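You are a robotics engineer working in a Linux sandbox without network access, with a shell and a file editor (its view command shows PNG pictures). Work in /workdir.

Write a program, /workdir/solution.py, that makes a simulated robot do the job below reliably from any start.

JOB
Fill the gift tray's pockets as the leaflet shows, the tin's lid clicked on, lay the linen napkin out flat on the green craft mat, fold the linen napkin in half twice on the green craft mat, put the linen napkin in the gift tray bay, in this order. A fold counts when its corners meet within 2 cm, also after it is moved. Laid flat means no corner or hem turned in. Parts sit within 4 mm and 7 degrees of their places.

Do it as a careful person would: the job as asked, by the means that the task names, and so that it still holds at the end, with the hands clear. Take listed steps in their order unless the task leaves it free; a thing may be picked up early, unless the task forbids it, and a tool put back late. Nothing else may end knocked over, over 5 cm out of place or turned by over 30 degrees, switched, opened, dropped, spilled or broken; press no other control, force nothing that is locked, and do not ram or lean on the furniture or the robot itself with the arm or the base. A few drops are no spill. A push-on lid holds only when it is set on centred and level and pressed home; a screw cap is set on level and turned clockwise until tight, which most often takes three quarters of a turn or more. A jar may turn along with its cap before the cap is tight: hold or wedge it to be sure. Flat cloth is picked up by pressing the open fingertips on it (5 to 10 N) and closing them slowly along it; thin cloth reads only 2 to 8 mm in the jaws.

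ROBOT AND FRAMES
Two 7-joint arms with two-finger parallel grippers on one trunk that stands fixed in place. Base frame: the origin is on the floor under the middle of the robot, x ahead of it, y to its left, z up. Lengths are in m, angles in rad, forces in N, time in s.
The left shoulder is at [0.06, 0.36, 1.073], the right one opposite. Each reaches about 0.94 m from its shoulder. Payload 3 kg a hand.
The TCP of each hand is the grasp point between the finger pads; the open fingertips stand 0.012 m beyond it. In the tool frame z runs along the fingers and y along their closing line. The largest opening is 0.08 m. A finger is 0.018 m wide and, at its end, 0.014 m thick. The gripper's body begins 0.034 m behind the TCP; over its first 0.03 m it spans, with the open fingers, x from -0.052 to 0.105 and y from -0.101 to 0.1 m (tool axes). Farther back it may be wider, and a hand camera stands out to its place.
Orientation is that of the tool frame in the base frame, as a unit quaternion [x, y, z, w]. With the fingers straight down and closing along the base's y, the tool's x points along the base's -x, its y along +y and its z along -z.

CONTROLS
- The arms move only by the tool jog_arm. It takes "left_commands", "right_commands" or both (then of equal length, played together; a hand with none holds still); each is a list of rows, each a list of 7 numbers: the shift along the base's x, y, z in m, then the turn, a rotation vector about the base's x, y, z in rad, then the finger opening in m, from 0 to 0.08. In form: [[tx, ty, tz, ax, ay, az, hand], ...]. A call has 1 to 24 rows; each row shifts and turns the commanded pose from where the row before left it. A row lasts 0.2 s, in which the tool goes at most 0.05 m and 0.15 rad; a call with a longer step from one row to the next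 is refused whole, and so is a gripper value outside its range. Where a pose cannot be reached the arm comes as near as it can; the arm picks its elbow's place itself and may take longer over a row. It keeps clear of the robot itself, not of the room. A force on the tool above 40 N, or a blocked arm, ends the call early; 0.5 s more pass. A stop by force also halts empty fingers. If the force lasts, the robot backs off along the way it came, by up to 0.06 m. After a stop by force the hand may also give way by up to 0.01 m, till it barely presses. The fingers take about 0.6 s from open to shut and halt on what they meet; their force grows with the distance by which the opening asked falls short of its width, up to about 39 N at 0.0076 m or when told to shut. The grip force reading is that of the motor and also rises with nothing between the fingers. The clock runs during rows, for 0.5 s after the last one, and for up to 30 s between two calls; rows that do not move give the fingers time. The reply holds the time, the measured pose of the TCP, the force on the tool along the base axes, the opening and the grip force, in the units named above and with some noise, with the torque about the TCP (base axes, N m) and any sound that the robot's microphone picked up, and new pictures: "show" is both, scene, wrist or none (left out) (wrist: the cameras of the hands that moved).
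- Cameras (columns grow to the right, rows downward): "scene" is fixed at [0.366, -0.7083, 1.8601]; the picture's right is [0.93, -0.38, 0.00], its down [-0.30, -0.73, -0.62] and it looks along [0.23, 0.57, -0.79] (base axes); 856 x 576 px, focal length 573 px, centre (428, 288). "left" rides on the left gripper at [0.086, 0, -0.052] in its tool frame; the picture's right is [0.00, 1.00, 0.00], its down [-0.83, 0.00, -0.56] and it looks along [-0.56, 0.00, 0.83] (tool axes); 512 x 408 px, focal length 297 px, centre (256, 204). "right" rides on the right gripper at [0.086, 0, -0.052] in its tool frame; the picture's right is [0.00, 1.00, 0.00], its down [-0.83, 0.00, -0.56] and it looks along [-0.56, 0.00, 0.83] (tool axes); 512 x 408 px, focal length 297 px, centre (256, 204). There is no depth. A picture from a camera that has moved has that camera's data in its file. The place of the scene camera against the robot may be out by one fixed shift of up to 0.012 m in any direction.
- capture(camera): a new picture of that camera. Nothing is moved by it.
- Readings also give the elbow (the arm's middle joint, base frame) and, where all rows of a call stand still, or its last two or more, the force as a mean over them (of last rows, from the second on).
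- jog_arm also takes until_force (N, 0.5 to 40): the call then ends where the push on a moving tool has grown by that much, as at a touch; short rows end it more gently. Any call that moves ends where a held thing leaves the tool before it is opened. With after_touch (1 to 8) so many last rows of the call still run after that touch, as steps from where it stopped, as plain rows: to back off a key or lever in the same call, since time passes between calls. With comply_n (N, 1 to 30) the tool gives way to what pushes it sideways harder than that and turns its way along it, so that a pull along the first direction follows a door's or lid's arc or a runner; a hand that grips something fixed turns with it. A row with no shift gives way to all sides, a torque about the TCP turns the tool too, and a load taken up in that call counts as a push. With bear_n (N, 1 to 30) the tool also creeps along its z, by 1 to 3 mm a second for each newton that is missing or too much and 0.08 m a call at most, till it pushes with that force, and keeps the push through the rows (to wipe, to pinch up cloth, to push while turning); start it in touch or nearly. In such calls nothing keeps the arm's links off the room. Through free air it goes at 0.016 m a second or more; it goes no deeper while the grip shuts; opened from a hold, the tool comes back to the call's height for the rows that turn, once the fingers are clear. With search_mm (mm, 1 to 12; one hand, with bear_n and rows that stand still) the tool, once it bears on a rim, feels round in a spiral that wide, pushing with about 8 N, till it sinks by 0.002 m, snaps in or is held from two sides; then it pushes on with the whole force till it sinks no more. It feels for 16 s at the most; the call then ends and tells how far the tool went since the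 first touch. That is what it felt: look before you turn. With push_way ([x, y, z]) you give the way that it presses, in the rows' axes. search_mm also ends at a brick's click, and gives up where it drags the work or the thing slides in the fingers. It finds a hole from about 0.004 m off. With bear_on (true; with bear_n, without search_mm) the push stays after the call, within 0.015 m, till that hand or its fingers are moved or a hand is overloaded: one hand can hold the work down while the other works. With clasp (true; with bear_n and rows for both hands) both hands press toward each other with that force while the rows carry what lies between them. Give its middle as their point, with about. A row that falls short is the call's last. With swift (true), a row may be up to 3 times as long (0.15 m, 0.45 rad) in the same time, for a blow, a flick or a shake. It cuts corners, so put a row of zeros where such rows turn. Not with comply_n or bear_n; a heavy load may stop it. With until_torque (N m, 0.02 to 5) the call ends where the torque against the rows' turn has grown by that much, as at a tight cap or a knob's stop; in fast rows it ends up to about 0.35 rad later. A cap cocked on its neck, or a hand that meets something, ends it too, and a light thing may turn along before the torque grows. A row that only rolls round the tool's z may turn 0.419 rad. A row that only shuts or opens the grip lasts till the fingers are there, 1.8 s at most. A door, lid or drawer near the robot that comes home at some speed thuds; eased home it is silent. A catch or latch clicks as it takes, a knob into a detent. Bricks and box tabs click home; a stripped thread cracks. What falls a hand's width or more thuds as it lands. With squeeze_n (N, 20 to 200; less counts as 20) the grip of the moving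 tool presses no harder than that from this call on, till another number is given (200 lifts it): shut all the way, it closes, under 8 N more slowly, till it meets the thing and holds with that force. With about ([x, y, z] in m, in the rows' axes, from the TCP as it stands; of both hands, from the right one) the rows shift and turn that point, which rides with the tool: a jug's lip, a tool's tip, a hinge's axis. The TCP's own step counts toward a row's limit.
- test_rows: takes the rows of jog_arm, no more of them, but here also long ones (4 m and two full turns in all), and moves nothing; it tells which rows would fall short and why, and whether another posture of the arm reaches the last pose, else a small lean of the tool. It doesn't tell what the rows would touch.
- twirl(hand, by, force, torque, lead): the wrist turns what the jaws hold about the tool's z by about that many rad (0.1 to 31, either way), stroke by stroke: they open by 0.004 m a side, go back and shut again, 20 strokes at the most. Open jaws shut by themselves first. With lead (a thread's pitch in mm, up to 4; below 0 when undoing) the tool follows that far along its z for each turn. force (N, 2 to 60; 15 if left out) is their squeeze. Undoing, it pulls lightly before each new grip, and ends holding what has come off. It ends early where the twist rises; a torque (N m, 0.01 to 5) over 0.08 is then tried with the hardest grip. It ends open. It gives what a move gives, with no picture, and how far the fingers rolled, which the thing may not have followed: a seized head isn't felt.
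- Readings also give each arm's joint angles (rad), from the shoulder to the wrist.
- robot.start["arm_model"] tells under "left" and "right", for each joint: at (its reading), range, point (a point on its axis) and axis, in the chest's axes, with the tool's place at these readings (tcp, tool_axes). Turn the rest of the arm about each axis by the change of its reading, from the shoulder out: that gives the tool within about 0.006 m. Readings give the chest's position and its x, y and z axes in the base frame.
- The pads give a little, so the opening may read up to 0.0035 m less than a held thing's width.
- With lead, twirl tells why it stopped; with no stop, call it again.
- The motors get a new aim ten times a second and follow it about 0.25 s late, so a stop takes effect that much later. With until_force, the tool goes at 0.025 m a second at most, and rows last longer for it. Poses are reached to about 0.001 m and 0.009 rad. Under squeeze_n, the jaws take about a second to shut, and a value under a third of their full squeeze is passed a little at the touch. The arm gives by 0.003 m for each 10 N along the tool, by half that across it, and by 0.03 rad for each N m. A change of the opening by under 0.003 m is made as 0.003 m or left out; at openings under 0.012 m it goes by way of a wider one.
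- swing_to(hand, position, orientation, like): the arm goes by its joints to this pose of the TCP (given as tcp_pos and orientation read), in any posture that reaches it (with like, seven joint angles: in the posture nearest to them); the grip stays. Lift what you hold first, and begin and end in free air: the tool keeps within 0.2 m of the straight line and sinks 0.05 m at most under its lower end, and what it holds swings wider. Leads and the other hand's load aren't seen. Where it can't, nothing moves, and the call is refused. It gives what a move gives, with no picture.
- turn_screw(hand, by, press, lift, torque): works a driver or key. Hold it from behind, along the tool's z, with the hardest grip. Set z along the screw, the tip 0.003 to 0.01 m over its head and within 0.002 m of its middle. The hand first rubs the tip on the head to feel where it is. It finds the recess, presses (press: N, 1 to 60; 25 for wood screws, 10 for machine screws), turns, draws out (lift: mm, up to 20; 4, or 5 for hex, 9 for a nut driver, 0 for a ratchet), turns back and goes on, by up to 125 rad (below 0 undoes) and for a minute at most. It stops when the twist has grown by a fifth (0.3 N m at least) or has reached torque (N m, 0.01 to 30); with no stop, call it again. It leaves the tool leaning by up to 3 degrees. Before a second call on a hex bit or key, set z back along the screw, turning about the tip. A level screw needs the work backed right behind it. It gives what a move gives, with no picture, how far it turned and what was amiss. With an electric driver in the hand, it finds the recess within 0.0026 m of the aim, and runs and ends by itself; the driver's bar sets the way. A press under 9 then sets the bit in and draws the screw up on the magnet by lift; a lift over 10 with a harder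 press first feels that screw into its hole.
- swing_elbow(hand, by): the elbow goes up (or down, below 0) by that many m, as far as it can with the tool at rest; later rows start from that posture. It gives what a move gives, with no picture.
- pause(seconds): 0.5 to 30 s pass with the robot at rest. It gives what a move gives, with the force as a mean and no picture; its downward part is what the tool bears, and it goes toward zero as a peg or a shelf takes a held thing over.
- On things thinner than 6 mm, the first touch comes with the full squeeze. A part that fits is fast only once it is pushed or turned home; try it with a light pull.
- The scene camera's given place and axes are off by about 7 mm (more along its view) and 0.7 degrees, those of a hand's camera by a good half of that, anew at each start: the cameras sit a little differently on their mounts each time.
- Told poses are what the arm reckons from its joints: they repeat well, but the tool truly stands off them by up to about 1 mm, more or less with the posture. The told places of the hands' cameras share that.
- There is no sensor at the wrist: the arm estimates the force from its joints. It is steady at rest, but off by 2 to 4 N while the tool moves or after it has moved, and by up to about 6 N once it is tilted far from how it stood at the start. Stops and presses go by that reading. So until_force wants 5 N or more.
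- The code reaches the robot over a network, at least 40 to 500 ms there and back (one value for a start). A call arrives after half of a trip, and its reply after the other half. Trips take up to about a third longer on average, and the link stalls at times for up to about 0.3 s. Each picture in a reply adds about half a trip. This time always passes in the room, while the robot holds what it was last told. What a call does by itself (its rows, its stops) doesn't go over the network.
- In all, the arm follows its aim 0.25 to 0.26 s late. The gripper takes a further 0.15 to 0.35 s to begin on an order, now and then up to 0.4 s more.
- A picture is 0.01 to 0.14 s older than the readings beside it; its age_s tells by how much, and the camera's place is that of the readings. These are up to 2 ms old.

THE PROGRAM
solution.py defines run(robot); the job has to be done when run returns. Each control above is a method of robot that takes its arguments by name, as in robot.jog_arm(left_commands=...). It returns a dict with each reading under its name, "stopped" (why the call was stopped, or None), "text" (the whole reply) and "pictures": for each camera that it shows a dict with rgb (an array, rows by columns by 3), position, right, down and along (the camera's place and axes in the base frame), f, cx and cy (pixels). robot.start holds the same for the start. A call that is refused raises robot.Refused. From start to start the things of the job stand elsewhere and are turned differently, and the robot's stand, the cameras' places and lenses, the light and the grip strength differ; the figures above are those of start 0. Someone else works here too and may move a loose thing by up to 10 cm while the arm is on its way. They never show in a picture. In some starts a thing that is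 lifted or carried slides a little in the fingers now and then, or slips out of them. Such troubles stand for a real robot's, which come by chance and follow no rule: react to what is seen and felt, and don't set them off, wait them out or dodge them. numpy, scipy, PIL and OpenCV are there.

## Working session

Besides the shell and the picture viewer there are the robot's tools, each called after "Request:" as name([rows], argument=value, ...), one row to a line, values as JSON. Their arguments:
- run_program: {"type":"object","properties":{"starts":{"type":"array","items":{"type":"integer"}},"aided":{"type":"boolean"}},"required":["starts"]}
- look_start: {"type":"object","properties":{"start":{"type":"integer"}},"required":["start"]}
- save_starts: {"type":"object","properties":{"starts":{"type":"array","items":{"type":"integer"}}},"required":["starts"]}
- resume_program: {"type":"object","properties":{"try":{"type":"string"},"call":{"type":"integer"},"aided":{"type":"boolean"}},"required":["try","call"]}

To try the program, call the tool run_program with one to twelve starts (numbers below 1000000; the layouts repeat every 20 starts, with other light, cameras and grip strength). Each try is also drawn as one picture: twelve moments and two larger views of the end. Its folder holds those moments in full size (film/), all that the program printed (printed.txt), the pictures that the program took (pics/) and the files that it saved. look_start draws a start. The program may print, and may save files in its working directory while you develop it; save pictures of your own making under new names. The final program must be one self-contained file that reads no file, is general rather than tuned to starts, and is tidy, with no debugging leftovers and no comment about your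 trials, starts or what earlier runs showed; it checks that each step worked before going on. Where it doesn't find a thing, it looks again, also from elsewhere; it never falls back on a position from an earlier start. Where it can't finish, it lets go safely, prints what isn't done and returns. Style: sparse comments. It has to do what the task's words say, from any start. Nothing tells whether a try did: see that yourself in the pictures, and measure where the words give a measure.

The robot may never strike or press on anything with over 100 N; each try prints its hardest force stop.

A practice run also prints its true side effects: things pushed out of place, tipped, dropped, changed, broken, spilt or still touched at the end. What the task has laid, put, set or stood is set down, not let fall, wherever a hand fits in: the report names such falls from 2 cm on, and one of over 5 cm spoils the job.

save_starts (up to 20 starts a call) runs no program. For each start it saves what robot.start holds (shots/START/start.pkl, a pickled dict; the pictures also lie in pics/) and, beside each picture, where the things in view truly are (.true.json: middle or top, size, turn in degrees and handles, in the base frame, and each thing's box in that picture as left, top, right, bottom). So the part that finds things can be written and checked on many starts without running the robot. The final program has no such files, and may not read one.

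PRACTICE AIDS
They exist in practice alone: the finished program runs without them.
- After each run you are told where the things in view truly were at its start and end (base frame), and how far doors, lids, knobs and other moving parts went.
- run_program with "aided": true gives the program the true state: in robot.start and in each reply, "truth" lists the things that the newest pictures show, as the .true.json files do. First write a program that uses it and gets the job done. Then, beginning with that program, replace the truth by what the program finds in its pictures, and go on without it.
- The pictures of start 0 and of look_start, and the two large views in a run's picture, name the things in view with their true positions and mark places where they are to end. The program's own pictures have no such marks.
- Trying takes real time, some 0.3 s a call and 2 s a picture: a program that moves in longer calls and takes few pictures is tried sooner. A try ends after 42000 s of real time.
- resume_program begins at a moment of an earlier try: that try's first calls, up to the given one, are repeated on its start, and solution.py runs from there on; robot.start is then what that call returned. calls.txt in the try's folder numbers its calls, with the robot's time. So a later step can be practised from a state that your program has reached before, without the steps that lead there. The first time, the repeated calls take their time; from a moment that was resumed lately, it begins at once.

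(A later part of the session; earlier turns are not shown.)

Request:
run_program(starts=[3,13,0,10,8,5,1,9,14,4,11,6], aided=true)

```text
start 3: the program ran to its end; ended at 440 s after 282 calls; force stops 0; side effects: none; picture: runs/035_start3/film.png
truly, at the start (base frame, m): votive cup middle [0.761, -0.034, 0.757], turned -99.0 degrees; candle tin middle [0.593, -0.197, 0.76], turned -96.0 degrees; sealed scent vial middle [0.505, -0.171, 0.771], turned -41.0 degrees; matchbox middle [0.493, -0.279, 0.758], turned -96.0 degrees; votive candle middle [0.679, -0.232, 0.765], turned -35.0 degrees; tin lid middle [0.436, -0.179, 0.746], turned 97.0 degrees; linen napkin middle [0.776, 0.136, 0.762], its own corners [[0.732, 0.038, 0.745], [0.84, 0.094, 0.741], [0.839, 0.115, 0.75], [0.679, 0.201, 0.756]], 22% lying open; green craft mat top [0.685, 0.55, 0.742], turned -90.0 degrees; gift tray bay top [0.565, 0.107, 0.745], turned -90.0 degrees; wooden gift tray middle [0.565, 0.07, 0.754], turned -90.0 degrees
truly, at the end (base frame, m): votive cup middle [0.761, -0.034, 0.757], turned -99.0 degrees; candle tin middle [0.593, -0.197, 0.76], turned -96.0 degrees; sealed scent vial middle [0.505, -0.171, 0.771], turned -41.0 degrees; matchbox middle [0.493, -0.279, 0.758], turned -96.0 degrees; votive candle middle [0.679, -0.232, 0.765], turned -35.0 degrees; tin lid middle [0.436, -0.179, 0.746], turned 97.0 degrees; linen napkin middle [0.573, 0.428, 0.743], its own corners [[0.742, 0.258, 0.743], [0.409, 0.264, 0.747], [0.404, 0.593, 0.741], [0.733, 0.592, 0.744]], 98% lying open; green craft mat top [0.685, 0.55, 0.742], turned -90.0 degrees; gift tray bay top [0.565, 0.107, 0.745], turned -90.0 degrees; blue flower glass middle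 [0.665, -0.425, 0.77], turned -90.0 degrees; wooden gift tray middle [0.565, 0.07, 0.754], turned -90.0 degrees; blue flower glass middle [0.635, -0.51, 0.77], turned -90.0 degrees
r19/14 l19/14 ...?r22/13 l19/12 ?.B22/12 u85 =0.50 r19/15 l19/9 ....r19/16 l19/14 ?..B19/10 u-165 =0.98 END o the napkin could not be laid flat

start 13: the program ran to its end; ended at 395 s after 227 calls; force stops 0; side effects: none; picture: runs/035_start13/film.png
truly, at the start (base frame, m): votive cup middle [0.565, -0.218, 0.757], turned -53.0 degrees; candle tin middle [0.458, -0.227, 0.76], turned 63.0 degrees; sealed scent vial middle [0.587, -0.102, 0.771], turned 136.0 degrees; matchbox middle [0.332, -0.257, 0.758], turned 76.0 degrees; votive candle middle [0.576, 0.0, 0.765], turned -36.0 degrees; tin lid middle [0.366, -0.16, 0.746], turned -17.0 degrees; linen napkin middle [0.626, 0.135, 0.762], its own corners [[0.582, 0.038, 0.745], [0.69, 0.094, 0.741], [0.689, 0.115, 0.75], [0.529, 0.2, 0.756]], 22% lying open; green craft mat top [0.535, 0.55, 0.742], turned -90.0 degrees; gift tray bay top [0.415, 0.107, 0.745], turned -90.0 degrees; gift set leaflet middle [0.776, -0.11, 0.883], turned -90.0 degrees; blue flower glass middle [0.605, -0.425, 0.77], turned -90.0 degrees; wooden gift tray middle [0.415, 0.07, 0.754], turned -90.0 degrees; blue flower glass middle [0.515, -0.425, 0.77], turned -90.0 degrees; blue flower glass middle [0.575, -0.505, 0.77], turned -90.0 degrees
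truly, at the end (base frame, m): votive cup middle [0.565, -0.218, 0.757], turned -53.0 degrees; candle tin middle [0.458, -0.227, 0.76], turned 63.0 degrees; sealed scent vial middle [0.587, -0.102, 0.771], turned 136.0 degrees; matchbox middle [0.332, -0.257, 0.758], turned 76.0 degrees; votive candle middle [0.576, 0.0, 0.765], turned -36.0 degrees; tin lid middle [0.366, -0.16, 0.746], turned -17.0 degrees; linen napkin middle [0.556, 0.459, 0.761], its own corners [[0.567, 0.489, 0.743], [0.486, 0.416, 0.743], [0.511, 0.489, 0.787], [0.599, 0.53, 0.767]], 17% lying open; green craft mat top [0.535, 0.55, 0.742], turned -90.0 degrees; gift tray bay top [0.415, 0.107, 0.745], turned -90.0 degrees; blue flower glass middle [0.515, -0.425, 0.77], turned -90.0 degrees; blue flower glass middle [0.605, -0.425, 0.77], turned -90.0 degrees; blue flower glass middle [0.485, -0.51, 0.77], turned -90.0 degrees; wooden gift tray middle [0.415, 0.07, 0.754], turned -90.0 degrees; blue flower glass middle [0.575, -0.505, 0.77], turned -90.0 degrees; gift set leaflet middle [0.776, -0.111, 0.883], turned -90.0 degrees; blue flower glass middle [0.665, -0.505, 0.77], turned -90.0 degrees
r16/16 l16/10 ....r16/10 l16/12 ..?.!B d corner came free; =0.21 r20/15 l20/15 ..B16/9 u-155 !lay stopped in row 13 (right hand): the held thing lef; =0.17 END o the napkin could not be laid flat

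start 0: the program ran to its end; ended at 377 s after 228 calls; force stops 0; side effects: none; picture: runs/035_start0/film.png
truly, at the start (base frame, m): votive cup middle [0.508, -0.338, 0.757], turned 92.0 degrees; candle tin middle [0.596, -0.443, 0.76], turned -38.0 degrees; sealed scent vial middle [0.672, -0.404, 0.771], turned 170.0 degrees; matchbox middle [0.62, -0.319, 0.758], turned -134.0 degrees; votive candle middle [0.746, -0.225, 0.765], turned -175.0 degrees; tin lid middle [0.479, -0.434, 0.746], turned 150.0 degrees; linen napkin middle [0.776, -0.015, 0.762], its own corners [[0.731, -0.112, 0.745], [0.84, -0.056, 0.741], [0.839, -0.035, 0.75], [0.679, 0.05, 0.756]], 22% lying open; green craft mat top [0.685, 0.4, 0.742], turned -90.0 degrees; gift tray bay top [0.565, -0.043, 0.745], turned -90.0 degrees; blue flower glass middle [0.635, -0.66, 0.77], turned -90.0 degrees; centring bar middle [0.65, -0.81, 0.747], turned -90.0 degrees; centring bar middle [0.65, -0.87, 0.747], turned -90.0 degrees; blue flower glass middle [0.665, -0.575, 0.77], turned -90.0 degrees; blue flower glass middle [0.725, -0.655, 0.77], turned -90.0 degrees; centring bar middle [0.65, -0.93, 0.747], turned -90.0 degrees; centring bar middle [0.65, -0.99, 0.747], turned -90.0 degrees
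truly, at the end (base frame, m): votive cup middle [0.508, -0.338, 0.757], turned 92.0 degrees; candle tin middle [0.596, -0.443, 0.76], turned -38.0 degrees; sealed scent vial middle [0.672, -0.404, 0.771], turned 170.0 degrees; matchbox middle [0.62, -0.319, 0.758], turned -134.0 degrees; votive candle middle [0.746, -0.225, 0.765], turned -175.0 degrees; tin lid middle [0.479, -0.434, 0.746], turned 150.0 degrees; linen napkin middle [0.514, 0.241, 0.744], its own corners [[0.739, 0.149, 0.743], [0.426, 0.131, 0.744], [0.365, 0.428, 0.722], [0.413, 0.128, 0.743]], 49% lying open; green craft mat top [0.685, 0.4, 0.742], turned -90.0 degrees; gift tray bay top [0.565, -0.043, 0.745], turned -90.0 degrees; blue flower glass middle [0.665, -0.575, 0.77], turned -90.0 degrees; blue flower glass middle [0.635, -0.66, 0.77], turned -90.0 degrees; wooden gift tray middle [0.565, -0.08, 0.754], turned -90.0 degrees
r18/14 l18/12 ??.?r18/14 l16/13 ...?!B d corner came free; =0.16 r18/16 l18/14 ..B21/10 u85 =0.49 END o the napkin could not be laid flat

start 10: the program ran to its end; ended at 248 s after 155 calls; force stops 0; side effects: none; picture: runs/035_start10/film.png
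truly, at the start (base frame, m): votive cup middle [0.674, -0.354, 0.757], turned -152.0 degrees; candle tin middle [0.466, -0.235, 0.76], turned 153.0 degrees; sealed scent vial middle [0.683, -0.142, 0.771], turned 180.0 degrees; matchbox middle [0.672, -0.209, 0.758], turned 166.0 degrees; votive candle middle [0.471, -0.322, 0.765], turned 105.0 degrees; tin lid middle [0.365, -0.192, 0.746], turned -157.0 degrees; linen napkin middle [0.676, 0.085, 0.762], its own corners [[0.632, -0.012, 0.745], [0.74, 0.044, 0.741], [0.739, 0.065, 0.75], [0.579, 0.15, 0.756]], 22% lying open; green craft mat top [0.585, 0.5, 0.742], turned -90.0 degrees; gift tray bay top [0.465, 0.057, 0.745], turned -90.0 degrees; wooden gift tray middle [0.465, 0.02, 0.754], turned -90.0 degrees; gift set leaflet middle [0.823, -0.152, 0.883], turned -89.0 degrees; blue flower glass middle [0.565, -0.475, 0.77], turned -90.0 degrees; blue flower glass middle [0.655, -0.475, 0.77], turned -90.0 degrees
truly, at the end (base frame, m): votive cup middle [0.674, -0.354, 0.757], turned -152.0 degrees; candle tin middle [0.466, -0.235, 0.76], turned 153.0 degrees; sealed scent vial middle [0.683, -0.142, 0.771], turned 180.0 degrees; matchbox middle [0.672, -0.209, 0.758], turned 166.0 degrees; votive candle middle [0.471, -0.322, 0.765], turned 105.0 degrees; tin lid middle [0.365, -0.192, 0.746], turned -157.0 degrees; linen napkin middle [0.483, 0.415, 0.744], its own corners [[0.659, 0.249, 0.743], [0.321, 0.255, 0.747], [0.307, 0.557, 0.753], [0.632, 0.582, 0.754]], 94% lying open; green craft mat top [0.585, 0.5, 0.742], turned -90.0 degrees; gift tray bay top [0.465, 0.057, 0.745], turned -90.0 degrees; blue flower glass middle [0.565, -0.475, 0.77], turned -90.0 degrees; blue flower glass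 middle [0.535, -0.56, 0.77], turned -90.0 degrees; blue flower glass middle [0.655, -0.475, 0.77], turned -90.0 degrees; wooden gift tray middle [0.465, 0.02, 0.754], turned -90.0 degrees; blue flower glass middle [0.625, -0.555, 0.77], turned -90.0 degrees
r0/15 r0/14 r0/13 r0/14 !tip right and holds no cloth; =0.18 r11/50 l19/19 ..B15/9 u-161 =0.94 END o the napkin could not be laid flat

start 8: the program ran to its end; ended at 293 s after 158 calls; force stops 0; side effects: none; picture: runs/035_start8/film.png
truly, at the start (base frame, m): votive cup middle [0.778, -0.318, 0.757], turned 174.0 degrees; candle tin middle [0.584, -0.365, 0.76], turned -40.0 degrees; sealed scent vial middle [0.519, -0.469, 0.771], turned 91.0 degrees; matchbox middle [0.461, -0.464, 0.758], turned -105.0 degrees; votive candle middle [0.711, -0.451, 0.765], turned -81.0 degrees; tin lid middle [0.48, -0.34, 0.746], turned 174.0 degrees; linen napkin middle [0.776, -0.065, 0.762], its own corners [[0.731, -0.162, 0.745], [0.84, -0.106, 0.741], [0.839, -0.085, 0.75], [0.679, 0.0, 0.756]], 22% lying open; green craft mat top [0.685, 0.35, 0.742], turned -90.0 degrees; gift tray bay top [0.565, -0.093, 0.745], turned -90.0 degrees; wooden gift tray middle [0.565, -0.13, 0.754], turned -90.0 degrees; gift set leaflet middle [0.925, -0.302, 0.883], turned -90.0 degrees; blue flower glass middle [0.665, -0.625, 0.77], turned -90.0 degrees; blue flower glass middle [0.755, -0.625, 0.77], turned -90.0 degrees
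truly, at the end (base frame, m): votive cup middle [0.778, -0.318, 0.757], turned 174.0 degrees; candle tin middle [0.584, -0.365, 0.76], turned -40.0 degrees; sealed scent vial middle [0.519, -0.469, 0.771], turned 91.0 degrees; matchbox middle [0.461, -0.464, 0.758], turned -105.0 degrees; votive candle middle [0.711, -0.451, 0.765], turned -81.0 degrees; tin lid middle [0.48, -0.34, 0.746], turned 174.0 degrees; linen napkin middle [0.569, -0.115, 0.76], its own corners [[0.636, -0.169, 0.747], [0.619, -0.115, 0.746], [0.62, -0.127, 0.746], [0.602, -0.145, 0.753]], 21% lying open; gift tray bay top [0.565, -0.075, 0.745], turned -90.0 degrees; wooden gift tray middle [0.565, -0.112, 0.754], turned -90.0 degrees; blue flower glass middle [0.665, -0.625, 0.77], turned -90.0 degrees; gift set leaflet middle [0.925, -0.302, 0.883], turned -90.0 degrees; blue flower glass middle [0.635, -0.71, 0.77], turned -90.0 degrees
r20/13 l20/14 ??..B16/11 u85 =0.95 @104 o1 [8, 100] h22 o1b [7, 98] h19 o2 [167, 180] h51 o3 [44, 56] h50

start 5: the program ran to its end; ended at 264 s after 142 calls; force stops 0; side effects: none; picture: runs/035_start5/film.png
truly, at the start (base frame, m): votive cup middle [0.483, -0.305, 0.757], turned 3.0 degrees; candle tin middle [0.415, -0.437, 0.76], turned 149.0 degrees; sealed scent vial middle [0.609, -0.315, 0.771], turned -116.0 degrees; matchbox middle [0.604, -0.382, 0.758], turned -148.0 degrees; votive candle middle [0.589, -0.201, 0.765], turned 43.0 degrees; tin lid middle [0.332, -0.335, 0.746], turned -162.0 degrees; linen napkin middle [0.626, -0.015, 0.762], its own corners [[0.581, -0.112, 0.745], [0.69, -0.056, 0.741], [0.689, -0.035, 0.75], [0.529, 0.05, 0.756]], 22% lying open; green craft mat top [0.535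, 0.4, 0.742], turned -90.0 degrees; gift tray bay top [0.415, -0.043, 0.745], turned -90.0 degrees; wooden gift tray middle [0.415, -0.08, 0.754], turned -90.0 degrees; gift set leaflet middle [0.776, -0.26, 0.883], turned -90.0 degrees
truly, at the end (base frame, m): votive cup middle [0.483, -0.305, 0.757], turned 3.0 degrees; candle tin middle [0.415, -0.437, 0.76], turned 149.0 degrees; sealed scent vial middle [0.609, -0.315, 0.771], turned -116.0 degrees; matchbox middle [0.604, -0.382, 0.758], turned -148.0 degrees; votive candle middle [0.589, -0.201, 0.765], turned 43.0 degrees; tin lid middle [0.332, -0.335, 0.746], turned -162.0 degrees; linen napkin middle [0.483, 0.305, 0.744], its own corners [[0.665, 0.146, 0.743], [0.328, 0.145, 0.749], [0.318, 0.462, 0.743], [0.615, 0.479, 0.745]], 90% lying open; green craft mat top [0.535, 0.4, 0.742], turned -90.0 degrees; gift tray bay top [0.415, -0.043, 0.745], turned -90.0 degrees; blue flower glass middle [0.515, -0.575, 0.77], turned -90.0 degrees; blue flower glass middle [0.605, -0.575, 0.77], turned -90.0 degrees; blue flower glass middle [0.485, -0.66, 0.77], turned -90.0 degrees; blue flower glass middle [0.575, -0.655, 0.77], turned -90.0 degrees; wooden gift tray middle [0.415, -0.08, 0.754], turned -90.0 degrees; gift set leaflet middle [0.776, -0.26, 0.883], turned -90.0 degrees; blue flower glass middle [0.665, -0.655, 0.77], turned -90.0 degrees
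r16/14 l19/15 .B23/20 u-178 =0.42 r22/14 l19/20 .B16/10 u-178 =0.90 END o the napkin could not be laid flat

start 1: the program ran to its end; ended at 395 s after 188 calls; force stops 0; side effects: none; picture: runs/035_start1/film.png
truly, at the start (base frame, m): votive cup middle [0.532, -0.449, 0.757], turned 90.0 degrees; candle tin middle [0.453, -0.51, 0.76], turned 160.0 degrees; sealed scent vial middle [0.615, -0.415, 0.771], turned -29.0 degrees; matchbox middle [0.431, -0.372, 0.758], turned -137.0 degrees; votive candle middle [0.598, -0.321, 0.765], turned -151.0 degrees; tin lid middle [0.345, -0.414, 0.746], turned -131.0 degrees; linen napkin middle [0.626, -0.115, 0.762], its own corners [[0.581, -0.212, 0.745], [0.69, -0.156, 0.741], [0.689, -0.135, 0.75], [0.529, -0.05, 0.756]], 22% lying open; green craft mat top [0.535, 0.3, 0.742], turned -90.0 degrees; gift tray bay top [0.415, -0.143, 0.745], turned -90.0 degrees; wooden gift tray middle [0.415, -0.18, 0.754], turned -90.0 degrees; gift set leaflet middle [0.777, -0.363, 0.883], turned -90.0 degrees
truly, at the end (base frame, m): votive cup middle [0.532, -0.449, 0.757], turned 90.0 degrees; candle tin middle [0.453, -0.51, 0.76], turned 160.0 degrees; sealed scent vial middle [0.615, -0.415, 0.771], turned -29.0 degrees; matchbox middle [0.431, -0.372, 0.758], turned -137.0 degrees; votive candle middle [0.598, -0.321, 0.765], turned -151.0 degrees; tin lid middle [0.345, -0.414, 0.746], turned -131.0 degrees; linen napkin middle [0.572, 0.206, 0.765], its own corners [[0.626, 0.218, 0.743], [0.62, 0.18, 0.743], [0.536, 0.166, 0.743], [0.687, 0.206, 0.743]], 15% lying open; green craft mat top [0.535, 0.3, 0.742], turned -90.0 degrees; gift tray bay top [0.415, -0.143, 0.745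], turned -90.0 degrees; blue flower glass middle [0.515, -0.675, 0.77], turned -90.0 degrees; blue flower glass middle [0.605, -0.675, 0.77], turned -90.0 degrees; blue flower glass middle [0.485, -0.76, 0.77], turned -90.0 degrees; wooden gift tray middle [0.415, -0.18, 0.754], turned -90.0 degrees; blue flower glass middle [0.575, -0.755, 0.77], turned -90.0 degrees; gift set leaflet middle [0.777, -0.364, 0.883], turned -90.0 degrees; blue flower glass middle [0.665, -0.755, 0.77], turned -90.0 degrees
r16/17 l16/5 .?.?r16/13 l16/13 ?...!B d corner came free; =0.18 !tip right  napkin hangs free; =0.15 END o the napkin could not be laid flat

start 9: the program ran to its end; ended at 452 s after 238 calls; force stops 0; side effects: none; picture: runs/035_start9/film.png
truly, at the start (base frame, m): votive cup middle [0.63, -0.471, 0.757], turned 68.0 degrees; candle tin middle [0.646, -0.353, 0.76], turned 168.0 degrees; sealed scent vial middle [0.698, -0.198, 0.771], turned -1.0 degrees; matchbox middle [0.352, -0.392, 0.758], turned 131.0 degrees; votive candle middle [0.627, -0.232, 0.765], turned -11.0 degrees; tin lid middle [0.474, -0.409, 0.746], turned 142.0 degrees; linen napkin middle [0.676, -0.064, 0.762], its own corners [[0.632, -0.162, 0.745], [0.74, -0.106, 0.741], [0.739, -0.085, 0.75], [0.579, 0.001, 0.756]], 22% lying open; green craft mat top [0.585, 0.35, 0.742], turned -90.0 degrees; gift tray bay top [0.465, -0.093, 0.745], turned -90.0 degrees; wooden gift tray middle [0.465, -0.13, 0.754], turned -90.0 degrees; gift set leaflet middle [0.826, -0.31, 0.883], turned -90.0 degrees
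truly, at the end (base frame, m): votive cup middle [0.63, -0.471, 0.757], turned 68.0 degrees; candle tin middle [0.646, -0.353, 0.76], turned 168.0 degrees; sealed scent vial middle [0.698, -0.198, 0.771], turned -1.0 degrees; matchbox middle [0.352, -0.392, 0.758], turned 131.0 degrees; votive candle middle [0.627, -0.232, 0.765], turned -11.0 degrees; tin lid middle [0.474, -0.409, 0.746], turned 142.0 degrees; linen napkin middle [0.506, 0.26, 0.745], its own corners [[0.668, 0.079, 0.743], [0.337, 0.142, 0.746], [0.338, 0.402, 0.766], [0.659, 0.414, 0.745]], 87% lying open; green craft mat top [0.585, 0.35, 0.742], turned -90.0 degrees; gift tray bay top [0.465, -0.093, 0.745], turned -90.0 degrees; blue flower glass middle [0.565, -0.625, 0.77], turned -90.0 degrees; blue flower glass middle [0.535, -0.71, 0.77], turned -90.0 degrees; wooden gift tray middle [0.465, -0.13, 0.754], turned -90.0 degrees; blue flower glass middle [0.655, -0.625, 0.77], turned -90.0 degrees; blue flower glass middle [0.625, -0.705, 0.77], turned -90.0 degrees
r17/15 l18/15 .....B0/22 .r17/12 l16/6 ..??!B d corner came free; =0.15 r18/19 l17/13 .B18/13 u-188 =0.87 END o the napkin could not be laid flat

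start 14: the program ran to its end; ended at 292 s after 179 calls; force stops 0; side effects: none; picture: runs/035_start14/film.png
truly, at the start (base frame, m): votive cup middle [0.675, -0.334, 0.757], turned 25.0 degrees; candle tin middle [0.345, -0.412, 0.76], turned 135.0 degrees; sealed scent vial middle [0.638, -0.412, 0.771], turned 144.0 degrees; matchbox middle [0.48, -0.37, 0.758], turned -15.0 degrees; votive candle middle [0.617, -0.218, 0.765], turned 87.0 degrees; tin lid middle [0.561, -0.339, 0.746], turned 86.0 degrees; linen napkin middle [0.676, -0.015, 0.762], its own corners [[0.631, -0.112, 0.745], [0.74, -0.056, 0.741], [0.739, -0.035, 0.75], [0.579, 0.05, 0.756]], 22% lying open; green craft mat top [0.585, 0.4, 0.742], turned -90.0 degrees; gift tray bay top [0.465, -0.043, 0.745], turned -90.0 degrees; gift set leaflet middle [0.826, -0.26, 0.883], turned -90.0 degrees; wooden gift tray middle [0.465, -0.08, 0.754], turned -90.0 degrees; blue flower glass middle [0.565, -0.575, 0.77], turned -90.0 degrees; blue flower glass middle [0.655, -0.575, 0.77], turned -90.0 degrees; blue flower glass middle [0.625, -0.655, 0.77], turned -90.0 degrees; blue flower glass middle [0.535, -0.66, 0.77], turned -90.0 degrees
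truly, at the end (base frame, m): votive cup middle [0.675, -0.334, 0.757], turned 25.0 degrees; candle tin middle [0.345, -0.412, 0.76], turned 135.0 degrees; sealed scent vial middle [0.638, -0.412, 0.771], turned 144.0 degrees; matchbox middle [0.48, -0.37, 0.758], turned -15.0 degrees; votive candle middle [0.617, -0.218, 0.765], turned 87.0 degrees; tin lid middle [0.561, -0.339, 0.746], turned 86.0 degrees; linen napkin middle [0.482, 0.288, 0.743], its own corners [[0.663, 0.132, 0.743], [0.33, 0.111, 0.746], [0.302, 0.44, 0.741], [0.634, 0.464, 0.744]], 99% lying open; green craft mat top [0.585, 0.4, 0.742], turned -90.0 degrees; gift tray bay top [0.465, -0.043, 0.745], turned -90.0 degrees; blue flower glass middle [0.565, -0.575, 0.77], turned -90.0 degrees; blue flower glass middle [0.535, -0.66, 0.77], turned -90.0 degrees; blue flower glass middle [0.655, -0.575, 0.77], turned -90.0 degrees; wooden gift tray middle [0.465, -0.08, 0.754], turned -90.0 degrees; blue flower glass middle [0.625, -0.655, 0.77], turned -90.0 degrees
r18/17 l18/29 ??....B15/10 u-178 =0.99 r18/18 l18/17 .B18/12 u85 =0.99 END o the napkin could not be laid flat

start 4: the program ran to its end; ended at 318 s after 202 calls; force stops 0; side effects: none; picture: runs/035_start4/film.png
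truly, at the start (base frame, m): votive cup middle [0.721, -0.265, 0.757], turned 170.0 degrees; candle tin middle [0.444, -0.401, 0.76], turned 67.0 degrees; sealed scent vial middle [0.439, -0.499, 0.771], turned -89.0 degrees; matchbox middle [0.662, -0.492, 0.758], turned 98.0 degrees; votive candle middle [0.526, -0.434, 0.765], turned 120.0 degrees; tin lid middle [0.507, -0.518, 0.746], turned -20.0 degrees; linen napkin middle [0.726, -0.115, 0.762], its own corners [[0.681, -0.212, 0.745], [0.79, -0.156, 0.741], [0.789, -0.135, 0.75], [0.629, -0.05, 0.756]], 22% lying open; green craft mat top [0.635, 0.3, 0.742], turned -90.0 degrees; gift tray bay top [0.515, -0.143, 0.745], turned -90.0 degrees; wooden gift tray middle [0.515, -0.18, 0.754], turned -90.0 degrees
truly, at the end (base frame, m): votive cup middle [0.721, -0.265, 0.757], turned 170.0 degrees; candle tin middle [0.444, -0.401, 0.76], turned 67.0 degrees; sealed scent vial middle [0.439, -0.499, 0.771], turned -89.0 degrees; matchbox middle [0.662, -0.492, 0.758], turned 98.0 degrees; votive candle middle [0.526, -0.434, 0.765], turned 120.0 degrees; tin lid middle [0.507, -0.518, 0.746], turned -20.0 degrees; linen napkin middle [0.587, 0.209, 0.765], its own corners [[0.631, 0.192, 0.743], [0.595, 0.168, 0.746], [0.71, 0.201, 0.745], [0.587, 0.198, 0.743]], 18% lying open; green craft mat top [0.635, 0.3, 0.742], turned -90.0 degrees; gift tray bay top [0.515, -0.143, 0.745], turned -90.0 degrees; blue flower glass middle [0.615, -0.675, 0.77], turned -90.0 degrees; blue flower glass middle [0.585, -0.76, 0.77], turned -90.0 degrees; wooden gift tray middle [0.515, -0.18, 0.754], turned -90.0 degrees; blue flower glass middle [0.705, -0.675, 0.77], turned -90.0 degrees; blue flower glass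 middle [0.675, -0.755, 0.77], turned -90.0 degrees
r16/16 l16/9 ???..B0/25 .B0/26 .B0/23 r16/13 l16/7 ..!B stopped in row 12 (left hand): the held thing left; =0.19 !tip right  napkin hangs free; =0.18 END o the napkin could not be laid flat

start 11: the program ran to its end; ended at 334 s after 172 calls; force stops 0; side effects: none; picture: runs/035_start11/film.png
truly, at the start (base frame, m): votive cup middle [0.45, -0.353, 0.757], turned -11.0 degrees; candle tin middle [0.664, -0.33, 0.76], turned -89.0 degrees; sealed scent vial middle [0.585, -0.439, 0.771], turned -143.0 degrees; matchbox middle [0.475, -0.431, 0.758], turned 53.0 degrees; votive candle middle [0.704, -0.15, 0.765], turned -119.0 degrees; tin lid middle [0.574, -0.312, 0.746], turned -103.0 degrees; linen napkin middle [0.726, -0.014, 0.762], its own corners [[0.682, -0.112, 0.745], [0.79, -0.056, 0.741], [0.789, -0.035, 0.75], [0.629, 0.051, 0.756]], 22% lying open; green craft mat top [0.635, 0.4, 0.742], turned -90.0 degrees; gift tray bay top [0.515, -0.043, 0.745], turned -90.0 degrees; wooden gift tray middle [0.515, -0.08, 0.754], turned -90.0 degrees; gift set leaflet middle [0.876, -0.26, 0.883], turned -90.0 degrees; blue flower glass middle [0.615, -0.575, 0.77], turned -90.0 degrees
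truly, at the end (base frame, m): votive cup middle [0.45, -0.353, 0.757], turned -11.0 degrees; candle tin middle [0.664, -0.33, 0.76], turned -89.0 degrees; sealed scent vial middle [0.585, -0.439, 0.771], turned -143.0 degrees; matchbox middle [0.475, -0.431, 0.758], turned 53.0 degrees; votive candle middle [0.704, -0.15, 0.765], turned -119.0 degrees; tin lid middle [0.574, -0.312, 0.746], turned -103.0 degrees; linen napkin middle [0.518, 0.293, 0.744], its own corners [[0.702, 0.137, 0.743], [0.365, 0.138, 0.743], [0.332, 0.421, 0.737], [0.659, 0.467, 0.745]], 92% lying open; green craft mat top [0.635, 0.4, 0.742], turned -90.0 degrees; gift tray bay top [0.515, -0.043, 0.745], turned -90.0 degrees; blue flower glass middle [0.615, -0.575, 0.77], turned -90.0 degrees; blue flower glass middle [0.585, -0.66, 0.77], turned -90.0 degrees; wooden gift tray middle [0.515, -0.08, 0.754], turned -90.0 degrees; blue flower glass middle [0.705, -0.575, 0.77], turned -90.0 degrees
r19/14 l19/15 ..B19/14 u85 =0.96 r19/12 l19/20 ???.B19/13 u85 =0.92 END o the napkin could not be laid flat

start 6: the program ran to its end; ended at 235 s after 130 calls; force stops 0; side effects: none; picture: runs/035_start6/film.png
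truly, at the start (base frame, m): votive cup middle [0.606, -0.3, 0.757], turned 101.0 degrees; candle tin middle [0.448, -0.435, 0.76], turned -23.0 degrees; sealed scent vial middle [0.37, -0.523, 0.771], turned -58.0 degrees; matchbox middle [0.588, -0.438, 0.758], turned 23.0 degrees; votive candle middle [0.346, -0.327, 0.765], turned 159.0 degrees; tin lid middle [0.326, -0.438, 0.746], turned -118.0 degrees; linen napkin middle [0.626, -0.064, 0.762], its own corners [[0.582, -0.162, 0.745], [0.69, -0.106, 0.741], [0.689, -0.085, 0.75], [0.529, 0.001, 0.756]], 22% lying open; green craft mat top [0.535, 0.35, 0.742], turned -90.0 degrees; gift tray bay top [0.415, -0.093, 0.745], turned -90.0 degrees; wooden gift tray middle [0.415, -0.13, 0.754], turned -90.0 degrees; gift set leaflet middle [0.776, -0.31, 0.883], turned -90.0 degrees; blue flower glass middle [0.515, -0.625, 0.77], turned -90.0 degrees; blue flower glass middle [0.605, -0.625, 0.77], turned -90.0 degrees
truly, at the end (base frame, m): votive cup middle [0.606, -0.3, 0.757], turned 101.0 degrees; candle tin middle [0.448, -0.435, 0.76], turned -23.0 degrees; sealed scent vial middle [0.37, -0.523, 0.771], turned -58.0 degrees; matchbox middle [0.588, -0.438, 0.758], turned 23.0 degrees; votive candle middle [0.346, -0.327, 0.765], turned 159.0 degrees; tin lid middle [0.326, -0.438, 0.746], turned -118.0 degrees; linen napkin middle [0.396, -0.084, 0.759], its own corners [[0.517, -0.131, 0.746], [0.41, -0.115, 0.745], [0.441, -0.045, 0.746], [0.479, -0.123, 0.746]], 28% lying open; green craft mat top [0.535, 0.35, 0.742], turned -90.0 degrees; gift tray bay top [0.415, -0.063, 0.745], turned -90.0 degrees; wooden gift tray middle [0.415, -0.1, 0.754], turned -90.0 degrees; blue flower glass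 middle [0.515, -0.625, 0.77], turned -90.0 degrees; blue flower glass middle [0.605, -0.625, 0.77], turned -90.0 degrees; blue flower glass middle [0.485, -0.71, 0.77], turned -90.0 degrees; blue flower glass middle [0.575, -0.705, 0.77], turned -90.0 degrees; gift set leaflet middle [0.776, -0.31, 0.883], turned -90.0 degrees; blue flower glass middle [0.665, -0.705, 0.77], turned -90.0 degrees
r18/15 l18/12 .B18/9 u-188 =0.98 @87 o1 [8, 14] h16 o2 [34, 39] h27 o3 [108, 114] h56
```

```bash
cd /workdir; ls; wc -l src/*; cat b.sh; cat lg.sh
```

```text
__pycache__
an1.py
an2.py
an3.py
an4.py
an5.py
b.sh
kin.py
lg.sh
mock.py
mockdir
mont.py
pics
runs
shots
solution.py
src
start0
t_col.py
t_col2.py
t_cone.py
t_dbg.py
t_dim.py
t_dim2.py
t_flap.py
t_geo.py
t_kin.py
t_m.py
t_out.py
t_p.py
t_see.py
t_tip.py
tools.py
v
   478 src/cloth.py
   291 src/cloth_old.py
   383 src/cloth_v2.py
   436 src/cloth_v3.py
   471 src/cloth_v4.py
   271 src/core.py
    49 src/dbg.py
   112 src/see_air.py
   153 src/see_cloth.py
   147 src/see_cloth_v4.py
   195 src/see_tray.py
   319 src/tray.py
    46 src/x0.py
    23 src/x1.py
    64 src/x10.py
    25 src/x11.py
    23 src/x12.py
    51 src/x13.py
    13 src/x14.py
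    21 src/x15.py
    16 src/x16.py
    70 src/x17.py
    30 src/x18.py
    12 src/x19.py
    49 src/x2.py
     4 src/x20.py
    77 src/x21.py
     6 src/x22.py
   105 src/x3.py
    34 src/x4.py
    25 src/x5.py
     7 src/x6.py
    57 src/x7.py
    44 src/x8.py
    37 src/x9.py
    52 src/xc.py
    61 src/xlib.py
    92 src/xlib2.py
    47 src/xlib3.py
  4396 total
#!/bin/bash
cd /workdir/src; cat core.py see_cloth.py see_air.py see_tray.py tray.py cloth.py dbg.py xlib3.py $1.py > ../solution.py; python3 -m py_compile ../solution.py
#!/bin/bash
sed -E 's/ q\[[^]]*\]//g; s/\{.seconds.: 0.5\}//; s/stops so far: [0-9]+, the hardest at [0-9]+ N//; s/hand out of reach, approached as far as the arm can/OOR/; s/ w[0-9]+ jog//' "$@" | cut -c1-${W:-200}
```

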